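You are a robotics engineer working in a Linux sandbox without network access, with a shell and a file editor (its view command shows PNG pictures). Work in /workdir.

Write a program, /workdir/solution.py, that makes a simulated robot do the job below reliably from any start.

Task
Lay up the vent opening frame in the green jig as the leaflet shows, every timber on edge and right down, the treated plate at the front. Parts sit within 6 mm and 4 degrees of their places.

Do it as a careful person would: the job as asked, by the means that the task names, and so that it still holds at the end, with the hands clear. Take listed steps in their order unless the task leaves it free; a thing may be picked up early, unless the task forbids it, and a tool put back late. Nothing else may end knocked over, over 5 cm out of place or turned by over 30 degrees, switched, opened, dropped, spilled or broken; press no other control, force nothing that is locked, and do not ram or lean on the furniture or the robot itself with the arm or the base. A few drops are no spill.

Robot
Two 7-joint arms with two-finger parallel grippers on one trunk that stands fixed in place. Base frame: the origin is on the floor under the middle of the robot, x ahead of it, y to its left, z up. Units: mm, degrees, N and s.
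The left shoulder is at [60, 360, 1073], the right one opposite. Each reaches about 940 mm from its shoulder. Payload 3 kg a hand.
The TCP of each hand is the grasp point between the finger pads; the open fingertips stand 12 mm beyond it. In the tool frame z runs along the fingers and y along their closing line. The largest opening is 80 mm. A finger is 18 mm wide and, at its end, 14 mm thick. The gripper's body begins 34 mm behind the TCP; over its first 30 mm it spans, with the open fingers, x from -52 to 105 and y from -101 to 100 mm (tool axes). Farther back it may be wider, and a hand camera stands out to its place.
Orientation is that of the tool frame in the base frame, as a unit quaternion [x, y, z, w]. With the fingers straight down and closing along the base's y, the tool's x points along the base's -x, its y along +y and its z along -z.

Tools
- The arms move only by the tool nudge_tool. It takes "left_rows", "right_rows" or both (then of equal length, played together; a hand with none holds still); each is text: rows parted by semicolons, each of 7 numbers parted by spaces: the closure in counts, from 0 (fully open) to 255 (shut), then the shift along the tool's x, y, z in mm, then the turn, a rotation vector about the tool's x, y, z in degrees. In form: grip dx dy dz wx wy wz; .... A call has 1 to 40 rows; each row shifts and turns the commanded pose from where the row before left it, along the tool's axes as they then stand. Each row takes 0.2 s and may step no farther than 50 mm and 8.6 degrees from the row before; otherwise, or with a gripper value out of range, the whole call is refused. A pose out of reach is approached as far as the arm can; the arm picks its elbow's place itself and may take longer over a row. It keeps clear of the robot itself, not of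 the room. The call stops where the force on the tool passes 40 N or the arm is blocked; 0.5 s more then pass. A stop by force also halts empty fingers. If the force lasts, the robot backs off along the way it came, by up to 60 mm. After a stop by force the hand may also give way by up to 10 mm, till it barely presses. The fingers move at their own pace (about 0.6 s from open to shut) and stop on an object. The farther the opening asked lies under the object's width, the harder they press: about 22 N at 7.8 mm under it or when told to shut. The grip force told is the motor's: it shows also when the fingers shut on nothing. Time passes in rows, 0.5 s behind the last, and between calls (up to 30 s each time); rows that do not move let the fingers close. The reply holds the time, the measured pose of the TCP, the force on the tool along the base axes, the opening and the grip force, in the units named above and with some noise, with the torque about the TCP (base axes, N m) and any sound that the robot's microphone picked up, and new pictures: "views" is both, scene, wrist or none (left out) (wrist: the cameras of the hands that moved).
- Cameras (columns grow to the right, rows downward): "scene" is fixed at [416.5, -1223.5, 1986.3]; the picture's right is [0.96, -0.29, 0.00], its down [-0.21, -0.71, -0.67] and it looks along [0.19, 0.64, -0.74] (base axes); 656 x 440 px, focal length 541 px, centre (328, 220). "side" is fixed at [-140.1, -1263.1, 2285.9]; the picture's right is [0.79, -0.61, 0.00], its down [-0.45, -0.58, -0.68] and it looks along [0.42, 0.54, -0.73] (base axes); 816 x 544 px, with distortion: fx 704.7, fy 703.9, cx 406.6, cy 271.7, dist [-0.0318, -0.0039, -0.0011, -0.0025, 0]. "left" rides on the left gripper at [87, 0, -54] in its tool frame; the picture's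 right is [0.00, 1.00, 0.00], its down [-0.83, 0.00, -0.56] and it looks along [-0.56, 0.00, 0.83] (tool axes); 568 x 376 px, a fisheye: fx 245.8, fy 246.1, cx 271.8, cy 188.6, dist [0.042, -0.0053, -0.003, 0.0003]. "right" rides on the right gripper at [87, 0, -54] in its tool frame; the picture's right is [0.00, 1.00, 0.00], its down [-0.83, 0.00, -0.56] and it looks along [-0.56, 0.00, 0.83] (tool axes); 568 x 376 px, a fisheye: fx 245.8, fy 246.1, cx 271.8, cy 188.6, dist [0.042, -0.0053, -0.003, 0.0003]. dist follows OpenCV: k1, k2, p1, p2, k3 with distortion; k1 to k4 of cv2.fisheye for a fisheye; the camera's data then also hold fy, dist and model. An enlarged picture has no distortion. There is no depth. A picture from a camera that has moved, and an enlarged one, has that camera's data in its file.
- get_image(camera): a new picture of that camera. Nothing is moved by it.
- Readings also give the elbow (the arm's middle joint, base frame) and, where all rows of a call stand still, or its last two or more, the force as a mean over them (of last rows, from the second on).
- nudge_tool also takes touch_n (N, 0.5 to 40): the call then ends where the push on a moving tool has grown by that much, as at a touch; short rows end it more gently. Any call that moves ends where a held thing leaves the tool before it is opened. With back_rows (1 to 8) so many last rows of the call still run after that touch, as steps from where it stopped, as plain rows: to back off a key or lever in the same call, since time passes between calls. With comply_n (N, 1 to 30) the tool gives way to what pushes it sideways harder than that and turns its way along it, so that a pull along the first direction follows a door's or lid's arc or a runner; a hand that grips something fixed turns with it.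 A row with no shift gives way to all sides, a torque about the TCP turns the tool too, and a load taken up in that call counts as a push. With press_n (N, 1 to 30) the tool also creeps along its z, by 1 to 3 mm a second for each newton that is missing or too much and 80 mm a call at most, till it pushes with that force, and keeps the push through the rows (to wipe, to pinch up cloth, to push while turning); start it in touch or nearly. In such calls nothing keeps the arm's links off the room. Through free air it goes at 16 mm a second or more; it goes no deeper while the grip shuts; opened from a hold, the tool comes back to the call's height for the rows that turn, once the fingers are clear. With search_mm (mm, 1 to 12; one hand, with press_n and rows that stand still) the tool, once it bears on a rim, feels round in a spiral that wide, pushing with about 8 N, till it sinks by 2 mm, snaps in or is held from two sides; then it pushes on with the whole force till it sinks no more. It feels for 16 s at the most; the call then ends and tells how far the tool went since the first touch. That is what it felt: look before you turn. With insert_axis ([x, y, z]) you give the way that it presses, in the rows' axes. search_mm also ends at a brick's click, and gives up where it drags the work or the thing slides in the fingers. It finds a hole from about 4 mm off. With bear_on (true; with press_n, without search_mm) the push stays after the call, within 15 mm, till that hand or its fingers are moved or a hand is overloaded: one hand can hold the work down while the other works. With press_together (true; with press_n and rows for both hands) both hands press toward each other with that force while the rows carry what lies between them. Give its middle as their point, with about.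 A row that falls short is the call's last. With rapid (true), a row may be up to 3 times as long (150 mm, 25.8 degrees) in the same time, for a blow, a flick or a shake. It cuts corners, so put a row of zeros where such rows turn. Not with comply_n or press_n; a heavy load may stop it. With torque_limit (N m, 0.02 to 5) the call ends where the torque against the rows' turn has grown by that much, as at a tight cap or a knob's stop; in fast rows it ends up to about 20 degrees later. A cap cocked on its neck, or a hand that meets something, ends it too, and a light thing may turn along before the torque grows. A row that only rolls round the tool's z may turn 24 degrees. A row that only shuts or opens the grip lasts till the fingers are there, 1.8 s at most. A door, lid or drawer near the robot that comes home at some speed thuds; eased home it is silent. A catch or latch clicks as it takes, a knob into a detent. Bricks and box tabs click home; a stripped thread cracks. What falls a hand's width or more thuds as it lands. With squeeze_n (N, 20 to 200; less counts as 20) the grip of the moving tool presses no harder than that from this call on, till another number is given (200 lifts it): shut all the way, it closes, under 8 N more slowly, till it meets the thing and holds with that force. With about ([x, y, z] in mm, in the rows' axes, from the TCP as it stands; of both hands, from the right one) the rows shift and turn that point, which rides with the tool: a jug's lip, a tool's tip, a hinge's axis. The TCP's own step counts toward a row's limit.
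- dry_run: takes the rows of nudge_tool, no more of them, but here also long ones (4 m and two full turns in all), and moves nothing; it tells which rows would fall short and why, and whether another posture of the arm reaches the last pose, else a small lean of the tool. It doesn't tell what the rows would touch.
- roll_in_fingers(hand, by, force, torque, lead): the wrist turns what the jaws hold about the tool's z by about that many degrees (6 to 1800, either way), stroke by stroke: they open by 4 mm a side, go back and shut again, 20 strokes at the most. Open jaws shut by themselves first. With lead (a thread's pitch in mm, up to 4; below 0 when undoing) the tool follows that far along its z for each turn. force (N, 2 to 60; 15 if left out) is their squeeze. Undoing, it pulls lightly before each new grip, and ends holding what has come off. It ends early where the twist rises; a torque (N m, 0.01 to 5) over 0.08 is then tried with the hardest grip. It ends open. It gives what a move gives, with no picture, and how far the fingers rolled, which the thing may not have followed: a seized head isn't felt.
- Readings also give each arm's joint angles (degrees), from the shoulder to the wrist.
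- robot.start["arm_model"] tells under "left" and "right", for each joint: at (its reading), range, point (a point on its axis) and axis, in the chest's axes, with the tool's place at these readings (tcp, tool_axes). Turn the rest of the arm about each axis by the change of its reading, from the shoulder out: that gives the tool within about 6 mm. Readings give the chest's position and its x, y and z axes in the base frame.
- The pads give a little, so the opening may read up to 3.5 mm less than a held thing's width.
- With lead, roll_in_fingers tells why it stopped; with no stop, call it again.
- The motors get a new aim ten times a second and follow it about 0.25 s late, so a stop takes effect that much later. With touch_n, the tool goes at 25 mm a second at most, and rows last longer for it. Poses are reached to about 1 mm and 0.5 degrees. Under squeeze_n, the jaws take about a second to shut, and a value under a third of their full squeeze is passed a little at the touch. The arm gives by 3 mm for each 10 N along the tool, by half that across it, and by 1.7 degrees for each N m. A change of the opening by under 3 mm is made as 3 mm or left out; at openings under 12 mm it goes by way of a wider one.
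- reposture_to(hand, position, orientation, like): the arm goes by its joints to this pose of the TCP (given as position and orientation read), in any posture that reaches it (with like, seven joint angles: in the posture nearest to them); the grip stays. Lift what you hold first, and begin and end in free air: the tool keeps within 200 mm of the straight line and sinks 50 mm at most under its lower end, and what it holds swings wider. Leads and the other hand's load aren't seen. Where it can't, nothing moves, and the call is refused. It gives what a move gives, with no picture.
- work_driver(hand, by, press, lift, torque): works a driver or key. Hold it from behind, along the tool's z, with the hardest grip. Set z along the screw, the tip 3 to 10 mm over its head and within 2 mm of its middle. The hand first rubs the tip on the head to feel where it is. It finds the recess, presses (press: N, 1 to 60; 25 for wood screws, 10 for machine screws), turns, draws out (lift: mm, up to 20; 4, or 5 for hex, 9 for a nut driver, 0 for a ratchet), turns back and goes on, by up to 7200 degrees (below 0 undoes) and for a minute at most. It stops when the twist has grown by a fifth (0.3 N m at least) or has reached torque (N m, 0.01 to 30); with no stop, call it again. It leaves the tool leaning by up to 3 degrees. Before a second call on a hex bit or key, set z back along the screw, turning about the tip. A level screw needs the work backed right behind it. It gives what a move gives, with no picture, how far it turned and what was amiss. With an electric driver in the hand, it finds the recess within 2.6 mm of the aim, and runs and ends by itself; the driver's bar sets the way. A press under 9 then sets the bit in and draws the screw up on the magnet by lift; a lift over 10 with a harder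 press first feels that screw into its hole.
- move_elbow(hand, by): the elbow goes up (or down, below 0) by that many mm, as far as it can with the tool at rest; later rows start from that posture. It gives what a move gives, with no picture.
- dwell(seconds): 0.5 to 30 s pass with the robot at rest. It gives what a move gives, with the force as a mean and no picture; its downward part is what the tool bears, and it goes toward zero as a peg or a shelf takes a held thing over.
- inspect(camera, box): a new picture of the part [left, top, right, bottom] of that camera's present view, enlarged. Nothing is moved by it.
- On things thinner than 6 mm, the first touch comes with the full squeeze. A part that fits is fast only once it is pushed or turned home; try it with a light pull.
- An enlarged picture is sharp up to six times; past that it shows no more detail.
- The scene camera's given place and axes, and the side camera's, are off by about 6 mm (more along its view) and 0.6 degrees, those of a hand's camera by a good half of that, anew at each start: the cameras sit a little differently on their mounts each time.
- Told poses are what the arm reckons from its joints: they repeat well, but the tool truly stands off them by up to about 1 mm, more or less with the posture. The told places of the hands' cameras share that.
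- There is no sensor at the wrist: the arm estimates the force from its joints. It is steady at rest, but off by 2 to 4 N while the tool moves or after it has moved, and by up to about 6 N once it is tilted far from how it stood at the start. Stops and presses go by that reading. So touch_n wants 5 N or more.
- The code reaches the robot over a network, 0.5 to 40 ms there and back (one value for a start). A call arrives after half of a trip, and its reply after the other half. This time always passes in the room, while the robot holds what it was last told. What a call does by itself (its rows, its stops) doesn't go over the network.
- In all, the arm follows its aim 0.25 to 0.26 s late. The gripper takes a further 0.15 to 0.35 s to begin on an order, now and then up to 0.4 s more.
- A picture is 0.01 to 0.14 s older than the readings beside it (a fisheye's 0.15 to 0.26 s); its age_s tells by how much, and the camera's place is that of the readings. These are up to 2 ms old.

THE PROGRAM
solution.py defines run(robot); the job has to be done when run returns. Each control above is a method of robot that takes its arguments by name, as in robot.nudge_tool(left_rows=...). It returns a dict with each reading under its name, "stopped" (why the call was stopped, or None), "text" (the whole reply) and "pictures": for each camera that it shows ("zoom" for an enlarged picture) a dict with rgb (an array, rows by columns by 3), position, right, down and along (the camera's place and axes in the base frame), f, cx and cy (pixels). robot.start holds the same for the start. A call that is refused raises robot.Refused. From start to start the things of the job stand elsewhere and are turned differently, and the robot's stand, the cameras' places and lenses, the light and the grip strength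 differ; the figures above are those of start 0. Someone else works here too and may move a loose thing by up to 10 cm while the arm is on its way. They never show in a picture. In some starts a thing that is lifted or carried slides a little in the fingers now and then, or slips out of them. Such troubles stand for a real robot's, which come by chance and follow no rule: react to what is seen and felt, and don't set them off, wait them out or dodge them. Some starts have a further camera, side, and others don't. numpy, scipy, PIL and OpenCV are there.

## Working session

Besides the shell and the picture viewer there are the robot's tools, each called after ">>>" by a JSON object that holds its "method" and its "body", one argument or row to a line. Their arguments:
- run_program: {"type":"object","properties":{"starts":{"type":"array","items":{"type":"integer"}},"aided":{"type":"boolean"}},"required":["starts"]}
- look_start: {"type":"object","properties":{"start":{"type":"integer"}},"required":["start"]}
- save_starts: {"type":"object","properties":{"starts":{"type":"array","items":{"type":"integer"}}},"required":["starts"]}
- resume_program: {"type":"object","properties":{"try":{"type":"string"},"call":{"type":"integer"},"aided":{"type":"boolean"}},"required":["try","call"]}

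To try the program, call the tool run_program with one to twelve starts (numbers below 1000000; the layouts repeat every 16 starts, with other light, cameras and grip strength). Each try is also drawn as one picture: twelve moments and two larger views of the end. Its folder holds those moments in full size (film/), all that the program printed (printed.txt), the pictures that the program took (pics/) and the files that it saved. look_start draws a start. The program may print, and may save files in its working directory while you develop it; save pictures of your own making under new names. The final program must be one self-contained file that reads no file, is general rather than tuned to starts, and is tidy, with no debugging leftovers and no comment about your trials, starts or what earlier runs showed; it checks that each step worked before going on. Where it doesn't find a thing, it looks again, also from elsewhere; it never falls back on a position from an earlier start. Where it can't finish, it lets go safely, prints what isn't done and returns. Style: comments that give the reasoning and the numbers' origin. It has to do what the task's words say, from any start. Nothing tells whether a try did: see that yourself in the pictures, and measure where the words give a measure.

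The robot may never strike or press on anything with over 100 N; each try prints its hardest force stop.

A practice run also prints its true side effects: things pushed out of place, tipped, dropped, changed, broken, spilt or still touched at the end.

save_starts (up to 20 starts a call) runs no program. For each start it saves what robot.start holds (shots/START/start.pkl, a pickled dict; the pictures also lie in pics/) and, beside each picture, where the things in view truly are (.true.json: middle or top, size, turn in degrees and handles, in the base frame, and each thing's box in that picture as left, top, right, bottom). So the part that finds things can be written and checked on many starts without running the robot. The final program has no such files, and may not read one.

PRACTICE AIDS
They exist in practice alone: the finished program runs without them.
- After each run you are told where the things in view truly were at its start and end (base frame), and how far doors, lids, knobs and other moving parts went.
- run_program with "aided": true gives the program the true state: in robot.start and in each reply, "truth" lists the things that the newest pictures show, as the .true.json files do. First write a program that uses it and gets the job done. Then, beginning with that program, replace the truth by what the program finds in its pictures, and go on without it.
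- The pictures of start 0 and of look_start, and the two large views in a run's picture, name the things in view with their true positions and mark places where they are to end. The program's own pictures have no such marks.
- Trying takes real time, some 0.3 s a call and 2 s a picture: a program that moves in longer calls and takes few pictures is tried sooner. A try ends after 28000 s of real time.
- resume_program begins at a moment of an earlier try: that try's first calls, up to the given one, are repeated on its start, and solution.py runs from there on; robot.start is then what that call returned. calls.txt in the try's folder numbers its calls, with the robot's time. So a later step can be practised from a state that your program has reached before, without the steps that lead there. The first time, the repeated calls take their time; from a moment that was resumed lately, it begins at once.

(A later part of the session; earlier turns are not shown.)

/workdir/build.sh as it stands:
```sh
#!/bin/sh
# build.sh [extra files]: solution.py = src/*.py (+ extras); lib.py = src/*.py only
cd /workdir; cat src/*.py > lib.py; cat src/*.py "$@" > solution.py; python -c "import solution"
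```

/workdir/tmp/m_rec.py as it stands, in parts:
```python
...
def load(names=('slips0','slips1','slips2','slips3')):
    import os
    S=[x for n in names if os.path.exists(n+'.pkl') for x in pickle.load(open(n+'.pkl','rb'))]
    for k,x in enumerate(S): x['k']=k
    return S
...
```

```bash
cd /workdir; cat src/d_timbers.py
```

```text
# ---------------------------------------------------------------- finding timbers

CLEAR = 0.25                    # least clarity of a timber's edges for it to count as seen
SHARP = 0.45                    # the same in a close look, where 99 in 100 true fits have more
BACKED = 0.25                   # least backing for it to count as found


@functools.lru_cache(None)
def outline(kind, most=16):
    """Points along a timber's 12 edges, in its own frame; at most so many on each.

    With them come the edge's direction, the normals of its two faces and its chamfer.
    A cripple is a short length of 2x4 with its grain, and so its chamfers, upright.
    """
    half, grain, rows = Box.timber(kind).half, 2 if kind == "cripple" else 0, []
    for axis, s, t in itertools.product(range(3), (-1, 1), (-1, 1)):
        along, one, other = np.roll(np.eye(3), -axis, 0) * [[1], [s], [t]]
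        reach = half[axis] - 7
        for u in np.linspace(-reach, reach, int(np.clip(reach / 7 * most / 16, most / 4, most))):
            rows.append([(one + other) * half + u * along, along, one, other,
                         np.full(3, CHAMFER * (axis == grain))])
    return np.array(rows).transpose(1, 0, 2)


def evidence(kind, p, R, views, blockers=(), only=slice(None)):
    """For each pose (p, R): the support that the views give each edge point, and its weight.

    The edges round the upper face count most: the others are often shaded or covered. A ridge
    between two faces that take the light alike shows only where it is part of the silhouette.
    """
    points, along, one, other, chamfer = (a[only] for a in outline(kind))
    turned = R.transpose(0, 2, 1)
    points = (points - 0.4 * chamfer * (one + other)) @ turned + p[:, None]
    along, one, other = along @ turned, one @ turned, other @ turned
    total, count, contrast = 0.0, 0.0, (one - other)[..., 2] ** 2
    for view in views:
        sight = view.camera.p - points
        support, seen = view.support(points, along)
        first, second = (sight * one).sum(-1) > 0, (sight * other).sum(-1) > 0
        seen &= first | second
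        if blockers:
            # An edge that already belongs to a blocker can't be counted again.
            covered = hidden(points.reshape(-1, 3), view.camera.p, blockers, margin=3, skip=0)
            seen &= ~covered.reshape(seen.shape)
        seen = seen * np.where(first & second, np.minimum(1.3 * contrast, 1), 1)
        total, count = total + support * seen, count + seen
    upper = np.maximum(one[..., 2], other[..., 2]) > 0.6
    return total / (count + 1e-9), np.minimum(count, 2) * np.where(upper, 0.5, 0.15)


def log_odds(support):
    """An edge that is seen speaks for a pose, and one that is missing strongly against it."""
    return np.log((support + 0.1) / 0.4)


def merit(kind, p, R, views, blockers=()):
    support, weight = evidence(kind, p, R, views, blockers)
    _, along, *_ = outline(kind)
    # The ends alone tell the kinds apart, so they weigh more than their length.
    stretch = np.where(along[:, 0] > 0, LENGTH[kind] / (along[:, 0] > 0).sum() * 4, 20.0)
    return (log_odds(support) * weight * stretch).sum(-1)


def girth(kind):
    return 2 * (LENGTH[kind] + HIGH)


def backing(timber, views, blockers):
    """The merit for each mm of outline: 0.7 if it is clear, up to 0.2 if made of other edges."""
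    kind, pose = timber.kind, timber.pose
    return merit(kind, pose.p[None], pose.R[None], views, blockers)[0] / girth(kind)


def refine(timber, views, blockers=(), spans=(6, 4, 2.5), free=(0, 1, 2, 3, 4, 5), most=16):
    """Moves the timber till its edges lie on those in the views.

    Only the free ones of its six motions are fitted. Also returns the clarity (0 to 1) of
    the faintest of the four edges round its upper face; three of them must be in view.
    """
    points, along, one, other, chamfer = outline(timber.kind, most)
    pose, basis = timber.pose, np.eye(6)[list(free)]
    for span in spans:
        found, hits, looks = [], np.zeros(len(points)), np.zeros(len(points))
        upper = np.maximum(one @ pose.R[2], other @ pose.R[2]) > 0.6
        for view in views:
            sight = unit(pose.local(view.camera.p) - points)
            first, second = ((sight * face).sum(1, keepdims=True) for face in (one, other))
            # A chamfer has two edges. Both are looked for together, if both can be seen.
            a, b = points - chamfer * other, points - chamfer * one
            bevel = first + second > 0
            a, b = np.where(bevel | (first > 0), a, b), np.where(bevel | (second > 0), b, a)
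            seen = (np.maximum(first, second)[:, 0] > 0.03) & view.shows(pose.apply(a), blockers)
            if not seen.any():
                continue
            way = along[seen] @ pose.R.T
            pixels, normal, offsets, slopes = view.slopes(pose.apply(a[seen]), way, span)
            twin = view.slopes(pose.apply(b[seen]), way, span)[3]
            strength = sum(np.sqrt(np.linalg.norm(s, axis=-1)) for s in (slopes, twin)) / 2
            shift, height = peaks(offsets, strength)
            sure = height ** 4 / (height ** 4 + FAINT ** 2)
            hits[seen] += sure
            looks[seen] += 1
            found.append((view, a[seen], pixels + shift[:, None] * normal,
                          normal * (sure * np.where(upper[seen], 1.0, 0.5))[:, None]))
        if not found:
            return timber, 0.0

        def residuals(x):
            moved = pose.nudged(x @ basis)
            return np.concatenate([((view.project(moved.apply(a)) - pixels) * normal).sum(1)
                                   for view, a, pixels, normal in found])

        pose = pose.nudged(robust_fit(residuals, np.zeros(len(basis)), span / 4, 0.1) @ basis)
    axis = abs(pose.R[2]).argmax()
    face = (one + other)[:, axis] * pose.R[2, axis] > 0
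    # A ridge, or a joint with a flush neighbour, may hardly show: it has the benefit of the doubt.
    flush = distances(pose.apply(points + 5 * (one + other)) - 9 * Z, [TABLE, *blockers]) < 0
    hits = np.maximum(hits, 0.3 * looks * (flush | (abs((one - other) @ pose.R[2]) < 0.5)))
    edges = [face & ((one + other) @ way > 0) for i in range(3) if i != axis
             for way in (np.eye(3)[i], -np.eye(3)[i])]
    clarities = [hits[edge].sum() / looks[edge].sum() for edge in edges if looks[edge].sum() > 1]
    return timber.at(pose), min(clarities) if len(clarities) > 2 else 0.0


def straight_edges(views, region):
    """The straight edges within the region that several views agree on, best first.

    An edge in one view spans a plane; two such planes meet in a line, which the other
    views must bear out. Each comes as its two end points.
    """
    fans = []
    for view in views:
        gray = np.clip((view.log[..., 1:].mean(-1) - 2.5) * 80, 0, 255).astype(np.uint8)
        ends = cv2.createLineSegmentDetector(cv2.LSD_REFINE_STD, 0.8, 0.6, 1.0).detect(gray)[0]
        ends = np.zeros((0, 2, 2)) if ends is None else ends.reshape(-1, 2, 2)
        long = np.linalg.norm(ends[:, 0] - ends[:, 1], axis=1) > 22
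        fans.append(unit(view.rays(ends[long & (view.free[view.index(ends.mean(1))] > 0)])))
    lines = []
    for (one, rays), (other, others) in itertools.permutations(zip(views, fans), 2):
        normals = unit(np.cross(others[:, 0], others[:, 1]))
        depth = (normals @ (other.camera.p - one.camera.p)) / (rays @ normals.T + 1e-9)
        ends = one.camera.p + depth.transpose(0, 2, 1)[..., None] * rays[:, None]
        sight = unit(ends.mean(2) - other.camera.p)
        spread = (others[:, 0] * others[:, 1]).sum(-1)
        within = (sight[..., None, :] * others).sum(-1).min(-1) > spread
        across = abs(unit(np.cross(rays[:, 0], rays[:, 1])) @ normals.T) < np.cos(np.radians(6))
        inside = (abs(region.pose.local(ends)) < region.half).all((-1, -2))
        # A timber that leans on the frame may slope by some 50 degrees.
        lying = abs(unit(ends[:, :, 1] - ends[:, :, 0])[..., 2]) < np.sin(np.radians(58))
        lines.append(ends[within & across & inside & lying])
    lines = np.concatenate(lines)
    way = lines[:, 1:] - lines[:, :1]
    points = lines[:, :1] + np.linspace(0, 1, 10)[:, None] * way
    agreed = sum((support - 0.4) * seen for support, seen in
                 (view.support(points, unit(way)) for view in views)).mean(1)
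    worth = agreed * np.sqrt(np.linalg.norm(way[:, 0], axis=1))
    kept = []
    while len(kept) < 150 and len(worth) and worth.max() > 1.5:
        start, end = lines[worth.argmax()]
        kept.append((start, end))
        beside = np.linalg.norm(np.cross(lines - start, unit(end - start)), axis=-1).max(1)
        apart = np.linalg.norm(lines.mean(1) - (start + end) / 2, axis=1)
        worth[(beside < 6) & (apart < np.linalg.norm(end - start) / 2 + 10)] = 0
    return kept


def guesses(kind, start, end, views):
    """The best poses of a timber that has this line as one of its edges."""
    half, way, middle = Box.timber(kind).half, unit(end - start), (start + end) / 2
    side = unit(np.cross(Z, way))
    rolls = np.array([turn(way, roll) @ axes_from(way, side) for roll in range(0, 360, 5)])
    for axis in (0, 2) if kind == "cripple" else (0,):
        if np.linalg.norm(end - start) > 2 * half[axis] + 25:
            continue
        R = np.tile(np.roll(rolls, axis, 2), (2, 1, 1))
        corner = np.repeat(np.roll([[0, 1, 1], [0, -1, 1]], axis, 1), len(rolls), 0) * (half - 1)
        p = middle - (R @ corner[..., None])[..., 0]
        points, along, *_ = outline(kind)
        near = (along[:, axis] > 0) & (abs(points[:, axis]) < 60)
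        support, weight = evidence(kind, p, R, views, only=near)
        score = ((support - 0.3) * weight).sum(1)
        score[p[:, 2] - abs(R[:, 2]) @ half < BENCH - 10] = -np.inf
        score[::18] *= 1.2      # most timbers end up on a face
        for _ in range(3):
            k = score.argmax()
            if score[k] > 0:
                slid = p[k] + np.outer(np.arange(-half[axis], half[axis], 3.0), way)
                merits = merit(kind, slid, np.tile(R[k], (len(slid), 1, 1)), views)
                yield merits.max(), Pose(slid[merits.argmax()], R[k])
            score[np.linalg.norm(p - p[k], axis=1) < 15] = -np.inf


def by_outline(kinds, views, region):
    """Guesses at timbers that stand on the bench.

    The edges of all views are laid over each other in the plane of the upper face, and
    its rectangle is tried at every place and heading.
    """
    step = 2.0
    size = int(2 * np.linalg.norm(region.half[:2]) / step)
    span = (np.arange(size) - size / 2) * step
    grid = np.stack(np.meshgrid(span, span, [BENCH + HIGH]), -1)[:, :, 0]
    inside = (abs(grid[..., :2]) < region.half[:2]).all(-1)
    origin = np.append(region.pose.p[:2], 0)
    odds = np.zeros((TURNS, size, size), np.float32)
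    for k in range(TURNS):
        seen = [view.support(grid[inside] + origin, turn(Z, 180 * k / TURNS) @ X) for view in views]
        count = sum(free for _, free in seen)
        support = sum(support * free for support, free in seen) / np.maximum(count, 1)
        odds[k][inside] = log_odds(support) * np.minimum(count, 2)
    hits = []
    for heading in range(180):
        warp = cv2.getRotationMatrix2D((size / 2, size / 2), heading, 1)
        ways = [cv2.warpAffine(odds[round(a * TURNS / 180) % TURNS], warp, (size, size))
                for a in (heading, heading + 90)]
        for kind in set(kinds):
            half = np.rint((Box.timber(kind).half[:2] - 1) / step).astype(int)
            score = 0.0
            for i, way in enumerate(ways):
                window = np.where(np.arange(2) == i, 2 * half[i] - 3, 1)
                # As in merit, a short side counts for at least 80 mm.
                side = cv2.blur(way, tuple(window.tolist())) * max(half[i], 20)
                score = score + np.roll(side, half[1 - i], i) + np.roll(side, -half[1 - i], i)
            for _ in range(3):
                _, best, _, (u, v) = cv2.minMaxLoc(score)
                cv2.circle(score, (u, v), 12, 0, -1)
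                R = turn(Z, heading)
                middle = origin + R @ (span[u], span[v], BENCH + HIGH / 2)
                hits.append((best, kind, Pose(middle, R)))
    return distinct(hits, 8)


def distinct(hits, most):
    """Of (score, kind, pose): for each kind, the best that aren't nearly the same place."""
    kept = {}
    for score, kind, pose in sorted(hits, key=lambda hit: -hit[0]):
        guess, others = Box.timber(kind, pose), kept.setdefault(kind, [])
        if score > 0 and len(others) < most and gaps([guess], FIXED).min() > -9 and not any(
                same_place(guess, other, 12) for other in others):
            others.append(guess)
    return [guess for others in kept.values() for guess in others]


def by_edges(kinds, views, region, known):
    """Guesses at timbers that lie anyhow, from their straight edges."""
    return distinct([(score, kind, pose) for a, b in straight_edges(views, region)
                     if gaps([Box(Pose((a + b) / 2), (0, 0, 0))], JIG + known).min() > 2
                     for kind in set(kinds) for score, pose in guesses(kind, a, b, views)
                     if gaps([Box.timber(kind, pose)], FIXED + known).min() > -9], 30)


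def same_place(one, other, tolerance):
    apart = np.linalg.norm(one.corners()[:, None] - other.corners(), axis=-1)
    return apart.min(1).max() < tolerance


def levelled(timber, solids):
    """The timber turned square onto its lowest face, at rest on what is under it."""
    R = timber.pose.R
    axis = abs(R[2]).argmax()
    up = R[:, axis] * np.sign(R[2, axis])
    square = turn(unit(np.cross(up, Z)), np.degrees(np.arccos(min(up[2], 1.0)))) @ R
    # The upper face is what was seen best, so its middle stays where it is.
    top = timber.pose.p + up * timber.half[axis]
    levels = [b.heights()[1] + 2 * timber.half[axis] for b in solids]
    top[2] = min(levels, key=lambda z: abs(z - top[2]))
    return timber.at(Pose(top - Z * timber.half[axis], square)), axis


def fits(guess, views, known):
    """The guess fitted freely and, if it is nearly level, also fitted as lying level."""
    free = refine(guess, views, JIG + known)[0] if not guess.level() else guess
    yield free
    level, axis = levelled(free, FIXED + known)
    if abs(free.pose.R[2]).max() > np.cos(np.radians(20)) and same_place(free, level, 30):
        yield refine(level, views, JIG + known, free=[(axis + 1) % 3, (axis + 2) % 3, axis + 3])[0]


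def at_rest(timber, solids):
    """Whether the timber's middle lies over the places where it touches the solids."""
    skin = lattice(*(np.linspace(-half, half, int(half / 4)) for half in timber.half))
    skin = timber.pose.apply(skin[(abs(skin) > timber.half - 1).any(1)])
    feet = skin[distances(skin, solids) < 6, :2].astype(np.float32)
    middle = timber.pose.p[:2]
    return len(feet) > 0 and cv2.pointPolygonTest(cv2.convexHull(feet), middle, True) > -12


def choose(candidates, kinds, views, known, props):
    """The best supported set of candidates that can all be there at once, and at rest.

    The props are timbers that may still be there, covered by what has fallen on them.
    """
    # Treated wood has a greenness of 0.10 and more, plain wood of 0.04 at the most. A timber
    # has paint on 0.02 of it at the most; a box made of the jig's edges has it on 0.2 and more.
    candidates = [t for t in candidates if paint_on(t, views, JIG + known) < 0.08
                  and (greenness(t, views) > 0.07) == (t.kind == "sole plate")]

    def worth(timber, others):
        if gaps([timber], FIXED + others).min() < -5:
            return 0.0
        earned = backing(timber, views, JIG + others) * (1.0 if timber.level() else 0.9)
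        # One that seems to float must be very clear: it may rest on one that isn't found yet.
        return earned - 0.25 * (earned > BACKED and not at_rest(timber, [*FIXED, *others, *props]))

    def greedy(power):
        found, total, rest = [], 0.0, candidates
        while True:
            taken = [t.kind for t in found]
            rest = [t for t in rest if taken.count(t.kind) < kinds.count(t.kind)]
            worths = np.array([worth(t, known + found) for t in rest])
            sizes = np.array([girth(t.kind) for t in rest])
            ranks = worths * sizes ** power * (worths > BACKED)
            if not ranks.any():
                return total, found
            found.append(rest.pop(ranks.argmax()))
            total += (worths * sizes)[ranks.argmax()]

    # Longest first may join two timbers into one; clearest first may take a part for the whole.
    return max(greedy(1), greedy(0), key=lambda result: result[0])[1]


def search(kinds, views, region, known, fallen, doubted=()):
    """Finds timbers of these kinds in the region: standing on the bench or, if fallen, anyhow."""
    hunches = [*doubted, *by_outline(kinds, views, region)]
    if fallen:
        hunches += by_edges(kinds, views, region, known)
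    candidates = [timber for guess in hunches for timber in fits(guess, views, known)]
    return choose(candidates, kinds, views, known, doubted)


def colours_at(points, views, blockers=()):
    return np.concatenate([view.hues(points)[view.shows(points, blockers)] for view in views])


def greenness(timber, views):
    """How much green stands out on the timber's upper face, whatever the light's warmth."""
    axis = abs(timber.pose.R[2]).argmax()
    points = np.outer(np.linspace(-0.8, 0.8, 15) * timber.half[0], X)
    points[:, axis] = timber.half[axis] * np.sign(timber.pose.R[2, axis])
    colours = colours_at(timber.pose.apply(points), views)
    return np.median(colours @ (-0.5, 1, -0.5)) if len(colours) else 0.0


def paint_on(timber, views, blockers):
    """On how much of the timber's faces the views show the jig instead."""
    spread = (-1, -0.6, 0, 0.6, 1)
    points = lattice((-1, *np.linspace(-0.8, 0.8, 9), 1), spread, spread)
    points = timber.pose.apply(points[(abs(points) == 1).sum(1) == 1] * timber.half)
    colours = colours_at(points, views, [timber, *blockers])
    return painted(colours).sum() / (len(colours) + 1)


def in_fingers(held, view, pushed):
    """Where a held timber sits now, from a view in the tool's frame, and how well that fits.

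    The pads fix its side faces, so it can only have swung between them, or slid down, or
    up if it was pushed. This shows in the width and taper of its top face, which is some
    50 mm from the camera.
    """
    points, along, one, other, chamfer = outline(held.kind, 64)
    top = (np.maximum(one[:, 2], other[:, 2]) > 0) & (abs(points[:, 0]) < 150)
    upward = one[:, 2:] > 0
    outer = (points - chamfer * np.where(upward, one, other))[top]
    inner = (points - chamfer * np.where(upward, other, one))[top]
    down = -held.pose.R[:, 2]

    def best(slides, swings, skews):
        # A little sideways play takes up what is left of the camera's mounting error.
        play = np.outer(np.arange(-0.9, 1, 0.3), Y)
        moves = (np.outer(slides, down)[:, None] + play).reshape(-1, 1, 3)
        found = []
        for swing, skew in itertools.product(swings, skews):
            swung = Pose(R=turn(Y, swing) @ turn(down, skew)) @ held.pose
            way = along[top] @ swung.R.T
            outline_seen, seen = view.support(swung.apply(outer) + moves, way)
            chamfer_seen, _ = view.support(swung.apply(inner) + moves, way)
            scores = ((2 * outline_seen + chamfer_seen) * seen).sum(1) / (3 * seen.sum(1) + 30)
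            k = scores.argmax()
            found.append((scores[k] * (1 - abs(swing) / 60), moves[k, 0] @ down, swing))
        return max(found)

    _, slide, swing = best(np.arange(-8 if pushed else -1, 24, 0.5), np.arange(-15, 15.1, 0.5), [0])
    score, slide, swing = best(slide + np.arange(-2, 2.1, 0.25), swing + np.arange(-2, 2.1, 0.2),
                               np.arange(-0.6, 0.7, 0.2))
    return held.at((Pose(R=turn(Y, swing)) @ held.pose).shifted(slide * down)), score
```

```bash
cd /workdir; cat src/e_arm.py; sed -n 295,315p src/g_job.py
```

```text
# ---------------------------------------------------------------- the arms

class Mishap(Exception):
    """Things aren't as they were thought to be around this place: look there again."""

    def __init__(self, why, place):
        super().__init__(why)
        self.place = np.array(place, float)


class Stuck(Exception):
    """There is no way to go on."""


@functools.lru_cache(None)
def hand_parts(opening):
    """The hand in the tool's frame; its underside was measured by touch."""
    tips = [Box(Pose((0, side * (opening / 2 + 7), -11)), (9.5, 7, 11 + TIP)) for side in (-1, 1)]
    backs = [Box(Pose((0, side * (opening / 2 + 13), -12), turn(X, side * 12)), (10.5, 7, 23))
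             for side in (-1, 1)]
    return tips + backs + [Box.spanning(-22, 22, -101, 101, -70, -34),      # body
                           Box.spanning(-52, 0, -101, 101, -70, -42),       # its cable socket
                           Box.spanning(72, 106, -35, 35, -70, -45),        # camera
                           Box.spanning(-60, 120, -105, 105, -150, -70),
                           Box.spanning(-110, 110, -110, 110, -270, -150)]  # wrist


def hand_boxes(tool, opening):
    return [box.at(tool @ box.pose) for box in hand_parts(opening)]


def hand_room(tools, opening, solids):
    """For each pose of the tool, how far each part of the hand stays from the solids."""
    p, R, half = stacked(hand_parts(opening))
    places, axes = np.array([tool.p for tool in tools]), np.array([tool.R for tool in tools])
    parts = ((p @ axes.transpose(0, 2, 1) + places[:, None]).reshape(-1, 3),
             (axes[:, None] @ R).reshape(-1, 3, 3), np.tile(half, (len(tools), 1)))
    return clearance(parts, stacked(solids)).min(1).reshape(len(tools), -1)


class Arm:
    """One arm. Its poses are in the jig's frame, as this arm's own camera has found it."""

    def __init__(self, robot, name):
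        self.robot, self.name = robot, name
        self.side = 1 if name == "left" else -1
        self.frame = Pose()
        self.error, self.cast = np.zeros(6), np.zeros(3)    # of its camera's mount and colours
        self.read(robot.start)
        self.aim = self.told    # the commanded pose, which the rows move on from
        self.opening = 80.0
        self.held = None        # the timber in the fingers, in the tool's frame

    def read(self, reply):
        axes = Rotation.from_quat(reply[self.name + "_orientation"]).as_matrix()
        self.told = Pose(reply[self.name + "_position"], axes)
        self.width = reply[self.name + "_gripper_width"]
        self.force = np.array(reply[self.name + "_wrist_force"])
        self.joints = np.array(reply[self.name + "_joint angles"])

    @property
    def pose(self):
        return self.frame.inv() @ self.told

    @property
    def shoulder(self):
        return self.frame.local(SHOULDER[self.name])

    def twist(self, R):
        """The hand's turn about the vertical, counted the way in which the wrist has room."""
        M = R @ DOWN
        angle = np.degrees(np.arctan2(M[1, 0] - M[0, 1], M[0, 0] + M[1, 1]))
        return (135 - self.side * angle) % 360 - 135

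    def reaches(self, pose):
        """Whether the arm gets there; the pose may hold several places."""
        way = pose.p - WRIST_BACK * pose.R[:, 2] - self.shoulder
        x, y, z = (way @ pose.R).T
        aside = np.hypot(x, y) - WRIST_SIDE
        stretch = np.hypot(z, aside)
        if stretch.max() > WRIST_REACH or stretch.min() < WRIST_NEAR:
            return False
        # With the elbow up, the hand can't bend back much beyond the line of the forearm.
        cosine = (stretch ** 2 + FOREARM ** 2 - UPPER_ARM ** 2) / (2 * stretch * FOREARM)
        if np.degrees(np.arctan2(aside, z) - np.arccos(cosine)).min() < 12:
            return False
        last = -self.side * np.degrees(np.arctan2(way[..., 1], way[..., 0])) - self.twist(pose.R)
        return LAST_JOINT[0] < last.min() and last.max() < LAST_JOINT[1]

    def between(self, one, other, part):
        """The pose part of the way from one to the other, never through the wrist's dead end."""
        swing = self.side * (self.twist(one.R) - self.twist(other.R))
        rest = turn_of(one.R.T @ turn(Z, -swing) @ other.R)
        R = turn(Z, part * swing) @ one.R @ turn(rest, part)
        return Pose(one.p + part * (other.p - one.p), R)

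    def rows(self, poses, step, spin):
        """Rows through the poses, of step mm and spin degrees at most, easing in and out."""
        path = [self.aim] + [self.frame @ pose for pose in poses]
        marks = np.cumsum([0] + [
            max(np.linalg.norm(b.p - a.p) / step, 1e-3,
                2 * np.linalg.norm(turn_of(a.R.T @ self.between(a, b, 0.5).R)) / spin)
            for a, b in zip(path, path[1:])])
        count = int(np.ceil(marks[-1])) + 2 * (marks[-1] > 0.3)
        speeds = np.minimum(np.minimum(np.arange(count), np.arange(count)[::-1]) + 1, 3)
        rows, last = [], path[0]
        for mark in np.cumsum(speeds) / speeds.sum() * marks[-1]:
            k = min(np.searchsorted(marks, mark), len(poses))
            part = (mark - marks[k - 1]) / (marks[k] - marks[k - 1])
            pose = self.between(path[k - 1], path[k], part)
            change, last = last.inv() @ pose, pose
            rows.append([*change.p, *turn_of(change.R)])
        return rows

    def words(self, rows):
        closure = round(255 * (1 - self.opening / 80))
        text = "; ".join(f"{closure} " + " ".join(f"{v:.4f}" for v in row) for row in rows)
        return {self.name + "_rows": text}

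    def play(self, rows, **options):
        """Runs the rows and tells whether they were stopped."""
        for i in range(0, len(rows), 40):
            reply = self.robot.nudge_tool(**self.words(rows[i:i + 40]), **options)
            self.read(reply)
            for row in rows[i:i + 40]:
                self.aim = self.aim.nudged(row)
            off = self.aim.inv() @ self.told
            twisted = np.linalg.norm(turn_of(off.R))
            # A stop, or a row out of reach, ends the call and leaves the aim about at the tool.
            stopped = reply["stopped"] or "out of reach" in reply["text"]
            if stopped or "press_n" in options or np.linalg.norm(off.p) > 8 or twisted > 4:
                self.aim = Pose(self.told.p, self.told.R if twisted > 1 else self.aim.R)
            gone = "left the tool" in (reply["stopped"] or "")
            if self.held and (gone or self.width < self.held.extent(Y) - 6):
                place, self.held = (self.pose @ self.held.pose).p, None
                raise Mishap("a timber slipped from the fingers", place)
            if stopped:
                return True
        return False

    def move(self, *poses, step=40.0, spin=7.5):
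        """Goes through free air."""
        if self.play(self.rows(poses, step, spin)):
            raise Mishap("the arm was held up", self.pose.p)
        # A pose is met within 0.5 mm, so what stays over several moves is a slip of the aim.
        off = self.aim.inv() @ self.told
        self.aim = self.aim.nudged([*(0.5 * off.p), *(0.25 * turn_of(off.R))])

    def feel(self, *poses, force, step=5.0, spin=2.0):
        """Goes slowly and tells whether a push of this force has stopped it."""
        return self.play(self.rows(poses, step, spin), touch_n=force)

    def grip(self, opening):
        """Sets the fingers, and waits out their 0.75 s of delay and 0.6 s of travel."""
        if opening != self.opening:
            self.opening = opening
            self.play([np.zeros(6)] * 6)

    def drawn_in(self, pose):
        """The pose, moved toward the shoulder as far as it takes to come within reach."""
        inward = unit((self.shoulder - pose.p) * (1, 1, 0))
        nearer = (pose.shifted(pull * inward) for pull in range(0, 400, 10))
        return next(filter(self.reaches, nearer), pose)

    def travel(self, pose, height):
        """Takes the empty hand to the pose, by way of this height."""
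        here = self.pose
        if np.linalg.norm((here.p - pose.p)[:2]) < 15 and abs(turn_of(here.R.T @ pose.R)).max() < 5:
            return self.move(pose)
        # A hand that leans far hangs lower than its fingers.
        height += max(p.p[2] - TIP - box.heights()[0]
                      for p in (here, pose) for box in hand_boxes(p, 80))
        up, over = (p.shifted(Z * max(height - p.p[2], 0)) for p in (here, pose))
        if here.p[2] < height:
            self.move(self.drawn_in(up))
        way = (self.between(up, over, part) for part in np.linspace(0.1, 1, 10))
        self.move(*map(self.drawn_in, way))
        if pose.p[2] < height:
            self.move(pose)

    def wound_up(self):
        """Near the shoulder, joints 1 and 3 line up and may wind against each other."""
        return abs(self.joints[[0, 2, 4]]).max() > 95

    def unwind(self):
        """Goes to the parking place by the joints, into a posture with room to all sides."""
        self.read(self.robot.reposture_to(hand=self.name, position=list(PARKING[self.name]),
                                          orientation=[0, 1, 0, 0], like=POSTURE))
        self.aim = self.told

    def picture(self, box=WIDE, frame=None):
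        # Pictures are up to 0.26 s old, so the arm must have stood for that long.
        self.play([np.zeros(6)] * 2)
        reply = self.robot.inspect(camera=self.name, box=box)
        view = View(reply["pictures"]["zoom"], self.told.p, self.width,
                    frame or self.frame, self.error)
        view.cast = self.cast
        return view

    def look(self, eye, points, height, weights=None):
        """A view of the points from the eye, or from as near to it as the arm reaches."""
        options, here = [], self.twist(self.pose.R)
        inward = unit((self.shoulder - eye) * (1, 1, 0))
        for pull, twist, lean in itertools.product(
                range(0, 400, 20), range(-30, 181, 30), range(-30, 31, 15)):
            R = turn(Z, -self.side * twist) @ DOWN @ turn(Y, lean)
            pose = Pose(eye + pull * inward - R @ MOUNT.p, R)
            if self.reaches(pose):
                u, v, w = (pose @ MOUNT).local(points).T
                # The wide picture, less its lower part, where the fingers are.
                shown = (abs(u) < 0.97 * w) & (v > -1.25 * w) & (v < 0.35 * w)
                cost = pull + 0.2 * (abs(twist - here) + abs(lean))
                options.append((cost - 400 * np.average(shown, weights=weights), pose))
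        if not options:
            raise Stuck(f"the {self.name} hand can't look at {np.round(eye)}")
        self.travel(min(options, key=lambda option: option[0])[1], height)
        return self.picture()

    def scan(self, eyes, points, height):
        """A view from each eye, turned toward those points that have been seen least so far."""
        views, seen = [], np.zeros(len(points))
        for eye in eyes:
            views.append(self.look(np.array(eye, float), points, height, 0.3 ** seen))
            seen += views[-1].shows(points)
        return views

    def take(self, timber):
        """Shuts the fingers on the timber. They centre it and square it up."""
        seat = self.pose.inv() @ timber.pose
        across = abs(seat.R[1]).argmax()
        self.grip(0.0)
        # The pads may give by 3.5 mm; an opening over the timber's width means a skewed grip.
        if not -4 < self.width - 2 * timber.half[across] < 1.5:
            raise Mishap("the fingers didn't find the timber's sides", timber.pose.p)
        normal = seat.R[:, across] * np.sign(seat.R[1, across])
        square = turn(unit(np.cross(normal, Y)), np.degrees(np.arccos(min(normal[1], 1.0))))
        self.held = timber.at(Pose(square @ seat.p * (1, 0, 1), square @ seat.R))

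    def check_hold(self, pushed=False):
        """Looks how the held timber sits in the fingers; tells by how many degrees it swung."""
        if self.held.kind == "cripple":
            return 0.0          # too short to swing, and for its edges to tell
        now, score = in_fingers(self.held, self.picture(CLOSE, self.told), pushed)
        swing = turn_of(now.pose.R @ self.held.pose.R.T)[1]
        # A true fit scores 0.3 and more, and errs by up to 1.5 mm and 1 degree.
        if score < 0.25 or (abs(swing) < 1.2 and np.linalg.norm(now.pose.p - self.held.pose.p) < 2):
            return 0.0
        self.held = now
        return swing

    def holding(self, pose):
        """The tool's pose that puts the held timber at this pose."""
        return pose @ self.held.pose.inv()

    def carried(self):
        return self.held.at(self.pose @ self.held.pose)

    def let_go(self, opening):
        timber, self.held = self.carried(), None
        self.grip(opening)
        return timber

        arm.feel(stroke.path[-1], force=16, step=3)
        back = arm.pose.shifted(-6 * slot.home)
        arm.move(back, back.shifted(90 * Z), step=15)
        stroke.timber.pose = slot.box.pose
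        self.examine(arm, stroke.timber, slot)

    def stroke(self, stroke):
        """Tips or slides a timber, and looks what has come of it."""
        arm, timber, planned = self.use(stroke.arm), stroke.timber, stroke.timber.pose
        arm.opening = 80.0
        self.confirm(timber, self.close_views(arm, timber), CLEAR)
        start, touch, *rest = (timber.pose @ planned.inv() @ pose for pose in stroke.path)
        self.reach_in(stroke, start)
        way = unit(touch.p - start.p)
        if arm.feel(touch.shifted(4 * way), force=5, step=2):
            rest = [pose.shifted(way * ((arm.pose.p - touch.p) @ way)) for pose in rest]
        if stroke.press:
            arm.play([np.zeros(6)] * 3 + arm.rows(rest, 4, 2), press_n=stroke.press,
                     insert_axis=(-Z @ arm.aim.R).tolist())
        else:
            arm.play(arm.rows(rest, 3, 2))
```

```bash
cd /workdir; cat src/c_view.py | head -150; cat rv.py; cat tmp/ed.py; cat src/a_base.py
```

```text
# ---------------------------------------------------------------- pictures

# Parts of the fisheye picture to have enlarged, which also takes the distortion out.
WIDE, CLOSE = [100, 0, 444, 300], [130, 20, 414, 304]
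TURNS = 12                      # edge directions told apart when searching
FAINT = 0.05                    # slope of the log colour per pixel that the grain reaches
WHITE = np.log(255 + 12)
WOOD = np.array([0.09, 0, -0.135])      # the median log colour of views of the jig, without a cast


class View:
    """An enlarged picture of a hand camera, and where in the jig's frame it was taken."""

    def __init__(self, picture, tcp, opening, frame=Pose(), error=np.zeros(6)):
        axes = np.array([picture["right"], picture["down"], picture["along"]]).T
        axes = Rotation.from_matrix(axes).as_matrix()
        # The camera's place is reckoned from the TCP, so that eye and hand share their errors.
        self.told = Pose(tcp + axes @ MOUNT.R.T @ MOUNT.p, axes)
        self.f, self.centre = picture["f"], np.array([picture["cx"], picture["cy"]])
        # In the logarithm an edge is as strong in the hand's shadow as in the light.
        self.log = np.log(cv2.GaussianBlur(picture["rgb"].astype(np.float32), (0, 0), 0.7) + 12)
        self.free = self.past_gripper(opening, MOUNT.nudged(error))
        self.place(frame, error)
        self.cast, self.maps = np.zeros(3), None

    def place(self, frame, error):
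        self.camera = frame.inv() @ self.told.nudged(error)

    def past_gripper(self, opening, mount):
        """The pixels that show neither the fingers nor the gripper's body."""
        free = np.ones(self.log.shape[:2], np.uint8)
        for side in (-1, 1):
            finger = [(x, side * (opening / 2 + y), z) for x in (-11, 12)
                      for y, z in ((-1, 13), (16, 13), (-1, -10), (2, -45), (34, -45))]
            outline = self.project(finger, mount).astype(np.int32)
            cv2.fillConvexPoly(free, cv2.convexHull(outline), 0)
        free[int(self.centre[1] + 0.68 * self.f):] = 0      # the body, 34 degrees off the axis
        return cv2.erode(free, np.ones((7, 7)), borderValue=0)

    def project(self, points, camera=None):
        q = (camera or self.camera).local(points)
        return q[..., :2] / np.maximum(q[..., 2:], 1.0) * self.f + self.centre

    def rays(self, pixels):
        flat = (pixels - self.centre) / self.f
        return np.concatenate([flat, np.ones_like(flat[..., :1])], -1) @ self.camera.R.T

    def index(self, pixels):
        last = np.array(self.free.shape[::-1]) - 1
        column, row = np.moveaxis(np.clip(pixels + 0.5, 0, last).astype(int), -1, 0)
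        return row, column

    def shows(self, points, blockers=()):
        return (self.free[self.index(self.project(points))] > 0) & ~hidden(
            points, self.camera.p, blockers)

    def colours(self, pixels):
        grid = pixels.reshape(len(pixels), -1, 2).astype(np.float32)
        found = cv2.remap(self.log, grid, None, cv2.INTER_LINEAR, borderMode=cv2.BORDER_REPLICATE)
        return found.reshape(*pixels.shape[:-1], 3)

    def hues(self, points):
        """The colours at these points, less the camera's cast. What is overexposed stays white."""
        return np.minimum(self.log[self.index(self.project(points))] - self.cast, WHITE)

    def slopes(self, points, along, span):
        """The colour's slope across edges through the points, at offsets up to span pixels.

        Returns the edges' pixels and normals, the offsets, and the slopes at these.
        """
        pixels = self.project(points)
        tangent = unit(self.project(points + along) - pixels)
        normal = tangent[:, ::-1] * (1, -1)
        offsets = np.linspace(-span - 1, span + 1, int(4 * span) + 5)
        line = pixels[:, None] + offsets[:, None] * normal[:, None]
        profile = np.mean([self.colours(line + k * tangent[:, None]) for k in range(-4, 5, 2)], 0)
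        return pixels, normal, offsets[2:-2], (profile[:, 4:] - profile[:, :-4]) / 2

    def edge_maps(self):
        """For each of TURNS directions, how surely (0 to 1) an edge passes each pixel."""
        if self.maps is None:
            # Pale wood in bright light comes out nearly white, so the highlights are spread.
            tones = self.log + 0.5 * np.exp(6 * (self.log - WHITE))
            gx, gy = (cv2.Sobel(tones, -1, *d) / 8 for d in ((1, 0), (0, 1)))
            xx, xy, yy = (cv2.GaussianBlur(g.sum(-1), (0, 0), 1.0)
                          for g in (gx * gx, gx * gy, gy * gy))
            power = np.hypot(xx - yy, 2 * xy)
            direction = np.arctan2(2 * xy, xx - yy) / 2 + np.pi / 2
            sure = power / (power + 2 * FAINT ** 2 + 0.5 * cv2.GaussianBlur(power, (0, 0), 2.5))
            self.maps = np.array([
                cv2.dilate(sure * np.cos(direction - k * np.pi / TURNS) ** 16, np.ones((3, 3)))
                for k in range(TURNS)], np.float32)
        return self.maps

    def support(self, points, along):
        """How surely edges pass the points in these directions, and which are in view."""
        pixels = self.project(points)
        step = self.project(points + along) - pixels
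        k = np.rint(np.arctan2(step[..., 1], step[..., 0]) * TURNS / np.pi).astype(int) % TURNS
        row, column = self.index(pixels)
        return self.edge_maps()[k, row, column], self.free[row, column] > 0


def peaks(offsets, strength):
    """The place and height of each row's best peak; those near the middle are preferred."""
    rows = np.arange(len(strength))
    weighted = strength * np.exp(-0.7 * (offsets / offsets[-1]) ** 2)
    inner = strength[:, 1:-1]
    crest = (inner >= strength[:, :-2]) & (inner >= strength[:, 2:])
    k = (weighted[:, 1:-1] * crest).argmax(1) + 1
    before, top, after = (strength[rows, k + i] for i in (-1, 0, 1))
    shift = np.clip((before - after) / (2 * (before - 2 * top + after) - 1e-9), -1, 1)
    return offsets[k] + shift * (offsets[1] - offsets[0]), top * crest[rows, k - 1]


def robust_fit(residuals, start, scale, stiffness):
    """Least squares that discounts residuals beyond scale; stiffness holds weak unknowns."""
    x = np.array(start, float)
    for _ in range(4):
        r = residuals(x)
        J = np.array([(residuals(x + 0.05 * e) - r) / 0.05 for e in np.eye(len(x))]).T
        weighted = J.T / (1 + (r / scale) ** 2)
        hold = np.diag(np.broadcast_to(stiffness, x.shape))
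        x -= np.linalg.solve(weighted @ J + hold, weighted @ r + hold @ (x - start))
    return x


# ---------------------------------------------------------------- finding the jig

def balance(views):
    """Takes the colour cast out of one camera's views of the jig, which show mostly wood."""
    colours = np.concatenate([view.log[view.free > 0] for view in views])
    cast = np.median(colours - colours[:, 1:2], 0) - WOOD
    for view in views:
        view.cast = cast - cast.max()
    return views[0].cast


def painted(colours):
    """Which colours are the jig's blue-green. Even treated wood has far less blue than red."""
    red, green, blue = np.moveaxis(colours, -1, 0)
    return (green > red + 0.1) & (blue > red - 0.05)


def spot_jig(view, heights):
    """The jig's frame within some mm, from its blue-green parts; None if it isn't in view."""
    step = 4.0
    best, frame = 0.45, None    # the jig itself matches by 0.7 and more
    xs, ys = np.arange(-212, 213, step), np.arange(-272, 273, step)
# rebuild the Views of a debug run
import pickle,glob,numpy as np,cv2,lib
from data import sheet,draw,KIND,J0
class Run:
    def __init__(s,d):
        s.d=d if '/' in d else 'runs/'+d; D=pickle.load(open(s.d+'/dbg.pkl','rb')); s.views,s.states=D['views'],D['states']
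        s.files=sorted(glob.glob(s.d+'/pics/*_zoom.png'),key=lambda f:int(f.split('/')[-1].split('_')[0]))[-len(s.views):]
    def view(s,i):
        d=s.views[i]; pic=dict(d['meta'],rgb=cv2.imread(s.files[i])[:,:,::-1].copy())
        v=lib.View(pic,d['tcp'],d['opening'],lib.Pose(*d['frame']),d['error']); v.rgb=pic['rgb']; v.n=d['n']; v.stack=d['stack']; v.truth=d['truth']; return v
    def between(s,a,b): return [s.view(i) for i,d in enumerate(s.views) if a<=d['n']<=b]
    def tagged(s,t): return [s.view(i) for i,d in enumerate(s.views) if t in d['stack']]
    def timbers(s,n):
        st=[x for x in s.states if x['n']<=n][-1]; return [lib.Box.timber(k,lib.Pose(p,R)) for k,p,R in st['timbers']]
def label(im,t): cv2.putText(im,str(t),(5,25),0,0.9,(255,255,0),2); return im
if __name__=='__main__':
    import sys
    r=Run(sys.argv[1]); a,b=int(sys.argv[2]),int(sys.argv[3]); V=r.between(a,b); T=r.timbers(int(sys.argv[4])) if len(sys.argv)>4 else []
    sheet([label(draw(v,T),f'{v.n} {v.camera.p.round()}') for v in V],'a',min(len(V),4),420 if len(V)>3 else 540)
def dots(v,t,B=()):
    im=v.rgb.copy(); P,A,one,other,ch=lib.outline(t.kind,32); R=t.pose.R; P=t.pose.apply(P-0.4*ch*(one+other)); s,seen=v.support(P,A@R.T); sight=v.camera.p-P
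    seen&=((sight*(one@R.T)).sum(1)>0)|((sight*(other@R.T)).sum(1)>0); seen&=~lib.hidden(P,v.camera.p,B,margin=3,skip=0)
    for q,x in zip(v.project(P)[seen],s[seen]): cv2.circle(im,tuple(q.astype(int).tolist()),3,(255,0,0) if x<.15 else (255,200,0) if x<.4 else (0,160,0),-1)
    return im
def edit(name,*pairs):
    p=f'/workdir/src/{name}.py'; s=open(p).read()
    for a,b in zip(pairs[::2],pairs[1::2]):
        if s.count(a)!=1: print('NOMATCH',name,s.count(a),a[:80]); continue
        s=s.replace(a,b)
    open(p,'w').write(s)
"""Lays up the vent opening frame in the green jig.

The leaflet's order is: both plates, king studs, headers, jack studs, cripples, sill.
Every joint has 1 mm of play, so each hand first calibrates its camera against the jig.
From then on all places are in the jig's frame: origin in the middle of its floor, x toward
the top plate, y to the left, z up. Units are mm, degrees and N.
"""
import collections
import contextlib
import functools
import itertools

import cv2
import numpy as np
from scipy.spatial.transform import Rotation

# ---------------------------------------------------------------- the work

THICK, HIGH = 38.0, 89.0        # section of a 2x4 on edge
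WEIGHT = 0.0154                 # N for each mm of length: a plate weighs 7.4 N
CHAMFER = 3.0                   # eased edges along the grain
LENGTH = {"sole plate": 482.0, "top plate": 482.0, "king stud": 284.0, "header": 404.0,
          "jack stud": 206.0, "cripple": 70.0, "sill": 326.0}

# The jig, as measured with the hand cameras and by touch: an 18 mm board that carries a
# 20 mm fence and three blocks, all 38 mm high. Rows are x from, x to, y from, y to.
RIM, BENCH = 38.0, -18.0
INSIDE = np.array([182.0, 242.0])
JIG_PARTS = [(-202, -182, -242, 242), (182, 202, -242, 242), (-202, 202, 242, 262),
             (-202, 202, -262, -242), (-32, 64, -163, 163), (-142, -72, 20, 124),
             (-142, -72, -124, -20)]
JIG_BEVEL = 1.5
BOARD = np.array([214.0, 274.0])

# ---------------------------------------------------------------- the robot

TIP = 12.2                      # fingertips beyond the TCP
SHOULDER = {"left": (60.0, 360.0, 1073.0), "right": (60.0, -360.0, 1073.0)}
# From the arm model: the wrist lies 207 mm behind the TCP and 88 mm beside the tool's axis,
# and at most 719 mm from the shoulder. The last joint turns from -209 to 119 degrees.
WRIST_BACK, WRIST_SIDE, WRIST_NEAR, WRIST_REACH = 207.0, 88.0, 260.0, 711.0
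UPPER_ARM, FOREARM = 327.0, 393.0
LAST_JOINT = (-195.0, 105.0)
POSTURE = [0, 0, 0, 120, 0, 60, 0]     # elbow up, with the turning joints in mid-range
PARKING = {"left": (470.0, 590.0, 1200.0), "right": (470.0, -590.0, 1200.0)}
X, Y, Z = np.eye(3)
DOWN = np.diag([-1.0, 1.0, -1.0])   # fingers down, closing along y, camera toward the robot


def unit(v):
    return v / (np.linalg.norm(v, axis=-1, keepdims=True) + 1e-12)


def turn(axis, degrees):
    return cv2.Rodrigues(np.radians(degrees) * np.asarray(axis, float))[0]


def turn_of(matrix):
    """The rotation vector of a matrix, in degrees."""
    return Rotation.from_matrix(matrix).as_rotvec(degrees=True)


def axes_from(x, y):
    return np.array([x, y, np.cross(x, y)]).T


def lattice(xs, ys, zs):
    return np.array(list(itertools.product(xs, ys, zs)), float)


class Pose:
    """A rigid transform: a place p and axes R (as columns)."""

    def __init__(self, p=(0, 0, 0), R=np.eye(3)):
        self.p, self.R = np.array(p, float), np.array(R, float)

    def __matmul__(self, other):
        return Pose(self.p + self.R @ other.p, self.R @ other.R)

    def inv(self):
        return Pose(-self.p @ self.R, self.R.T)

    def apply(self, points):
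        return np.asarray(points, float) @ self.R.T + self.p

    def local(self, points):
        return (np.asarray(points, float) - self.p) @ self.R

    def shifted(self, by):
        return Pose(self.p + by, self.R)

    def nudged(self, step):
        """Moved by a shift (mm) and a turn (degrees), both along its own axes."""
        return self @ Pose(step[:3], turn(step[3:], 1.0))

    def turned(self, axis, degrees, about):
        R = turn(axis, degrees)
        return Pose(about + R @ (self.p - about), R @ self.R)

    def heading(self):
        return np.degrees(np.arctan2(self.R[1, 0], self.R[0, 0]))


# The hand camera's nominal mount in the tool frame: it looks 34.2 degrees off the fingers.
MOUNT = Pose((87, 0, -54), turn(Y, -34.2) @ turn(Z, 90))
```

```bash
cd /workdir; ./build.sh; ls -t tmp | head -20; OMP_NUM_THREADS=1 python -c "
import pickle,collections,numpy as np
S=pickle.load(open('tmp/hand_set.pkl','rb'))
print(len(S)); print({k:(v if k!='view' else list(v)) for k,v in S[0].items()})
print(collections.Counter((s['kind'],round(s['L']/5)*5,round(s['d'])) for s in S))
"
```

```text
hand_set.pkl
hand_set.py
x.py
b_d2.txt
snap_d2
k_far3.txt
e15.py
k_st2.txt
k_far2.txt
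kin.py
mock.py
e14.py
k_far1.txt
e13.py
k_far0.txt
far0.txt
far1.txt
far.py
far1.old
far0.old
365
{'kind': 'top plate', 't': 0.0, 'd': 18.0, 'L': -10.0, 'u': 0.0, 'k': 1, 'keep': 0.6706244146936303, 'run': '044_start46', 'n': 134, 'old': (0.8, 0.0, 0.36), 'view': ['n', 'meta', 'tcp', 'opening', 'frame', 'error', 'stack', 'truth'], 'file': 'runs/044_start46/pics/161_zoom.png'}
Counter({('header', 0, 18): 51, ('jack stud', -10, 12): 45, ('king stud', 0, 18): 30, ('header', -10, 18): 20, ('jack stud', 0, 18): 20, ('jack stud', -10, 18): 19, ('sole plate', 0, 18): 17, ('jack stud', 0, 12): 16, ('top plate', -10, 18): 15, ('header', 0, 12): 14, ('sill', -15, 12): 10, ('top plate', 10, 18): 8, ('header', -10, 12): 8, ('sill', 0, 12): 7, ('jack stud', -5, 18): 6, ('jack stud', -15, 18): 6, ('sill', -10, 12): 6, ('top plate', -5, 18): 6, ('king stud', -10, 18): 5, ('header', 25, 12): 4, ('jack stud', 5, 18): 4, ('sill', 0, 18): 4, ('king stud', -5, 12): 4, ('header', -15, 12): 3, ('jack stud', 20, 12): 3, ('jack stud', -30, 12): 2, ('jack stud', -25, 18): 2, ('header', -5, 18): 2, ('sole plate', 10, 18): 2, ('sill', -5, 18): 2, ('header', 15, 12): 2, ('top plate', -15, 12): 2, ('sill', -5, 12): 2, ('jack stud', -20, 12): 2, ('jack stud', 25, 12): 2, ('header', -5, 12): 2, ('jack stud', -15, 12): 2, ('jack stud', 10, 12): 2, ('jack stud', 20, 18): 2, ('header', 20, 18): 2, ('king stud', 15, 18): 1, ('sole plate', -10, 18): 1, ('top plate', 0, 18): 1, ('sill', 20, 12): 1})
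```

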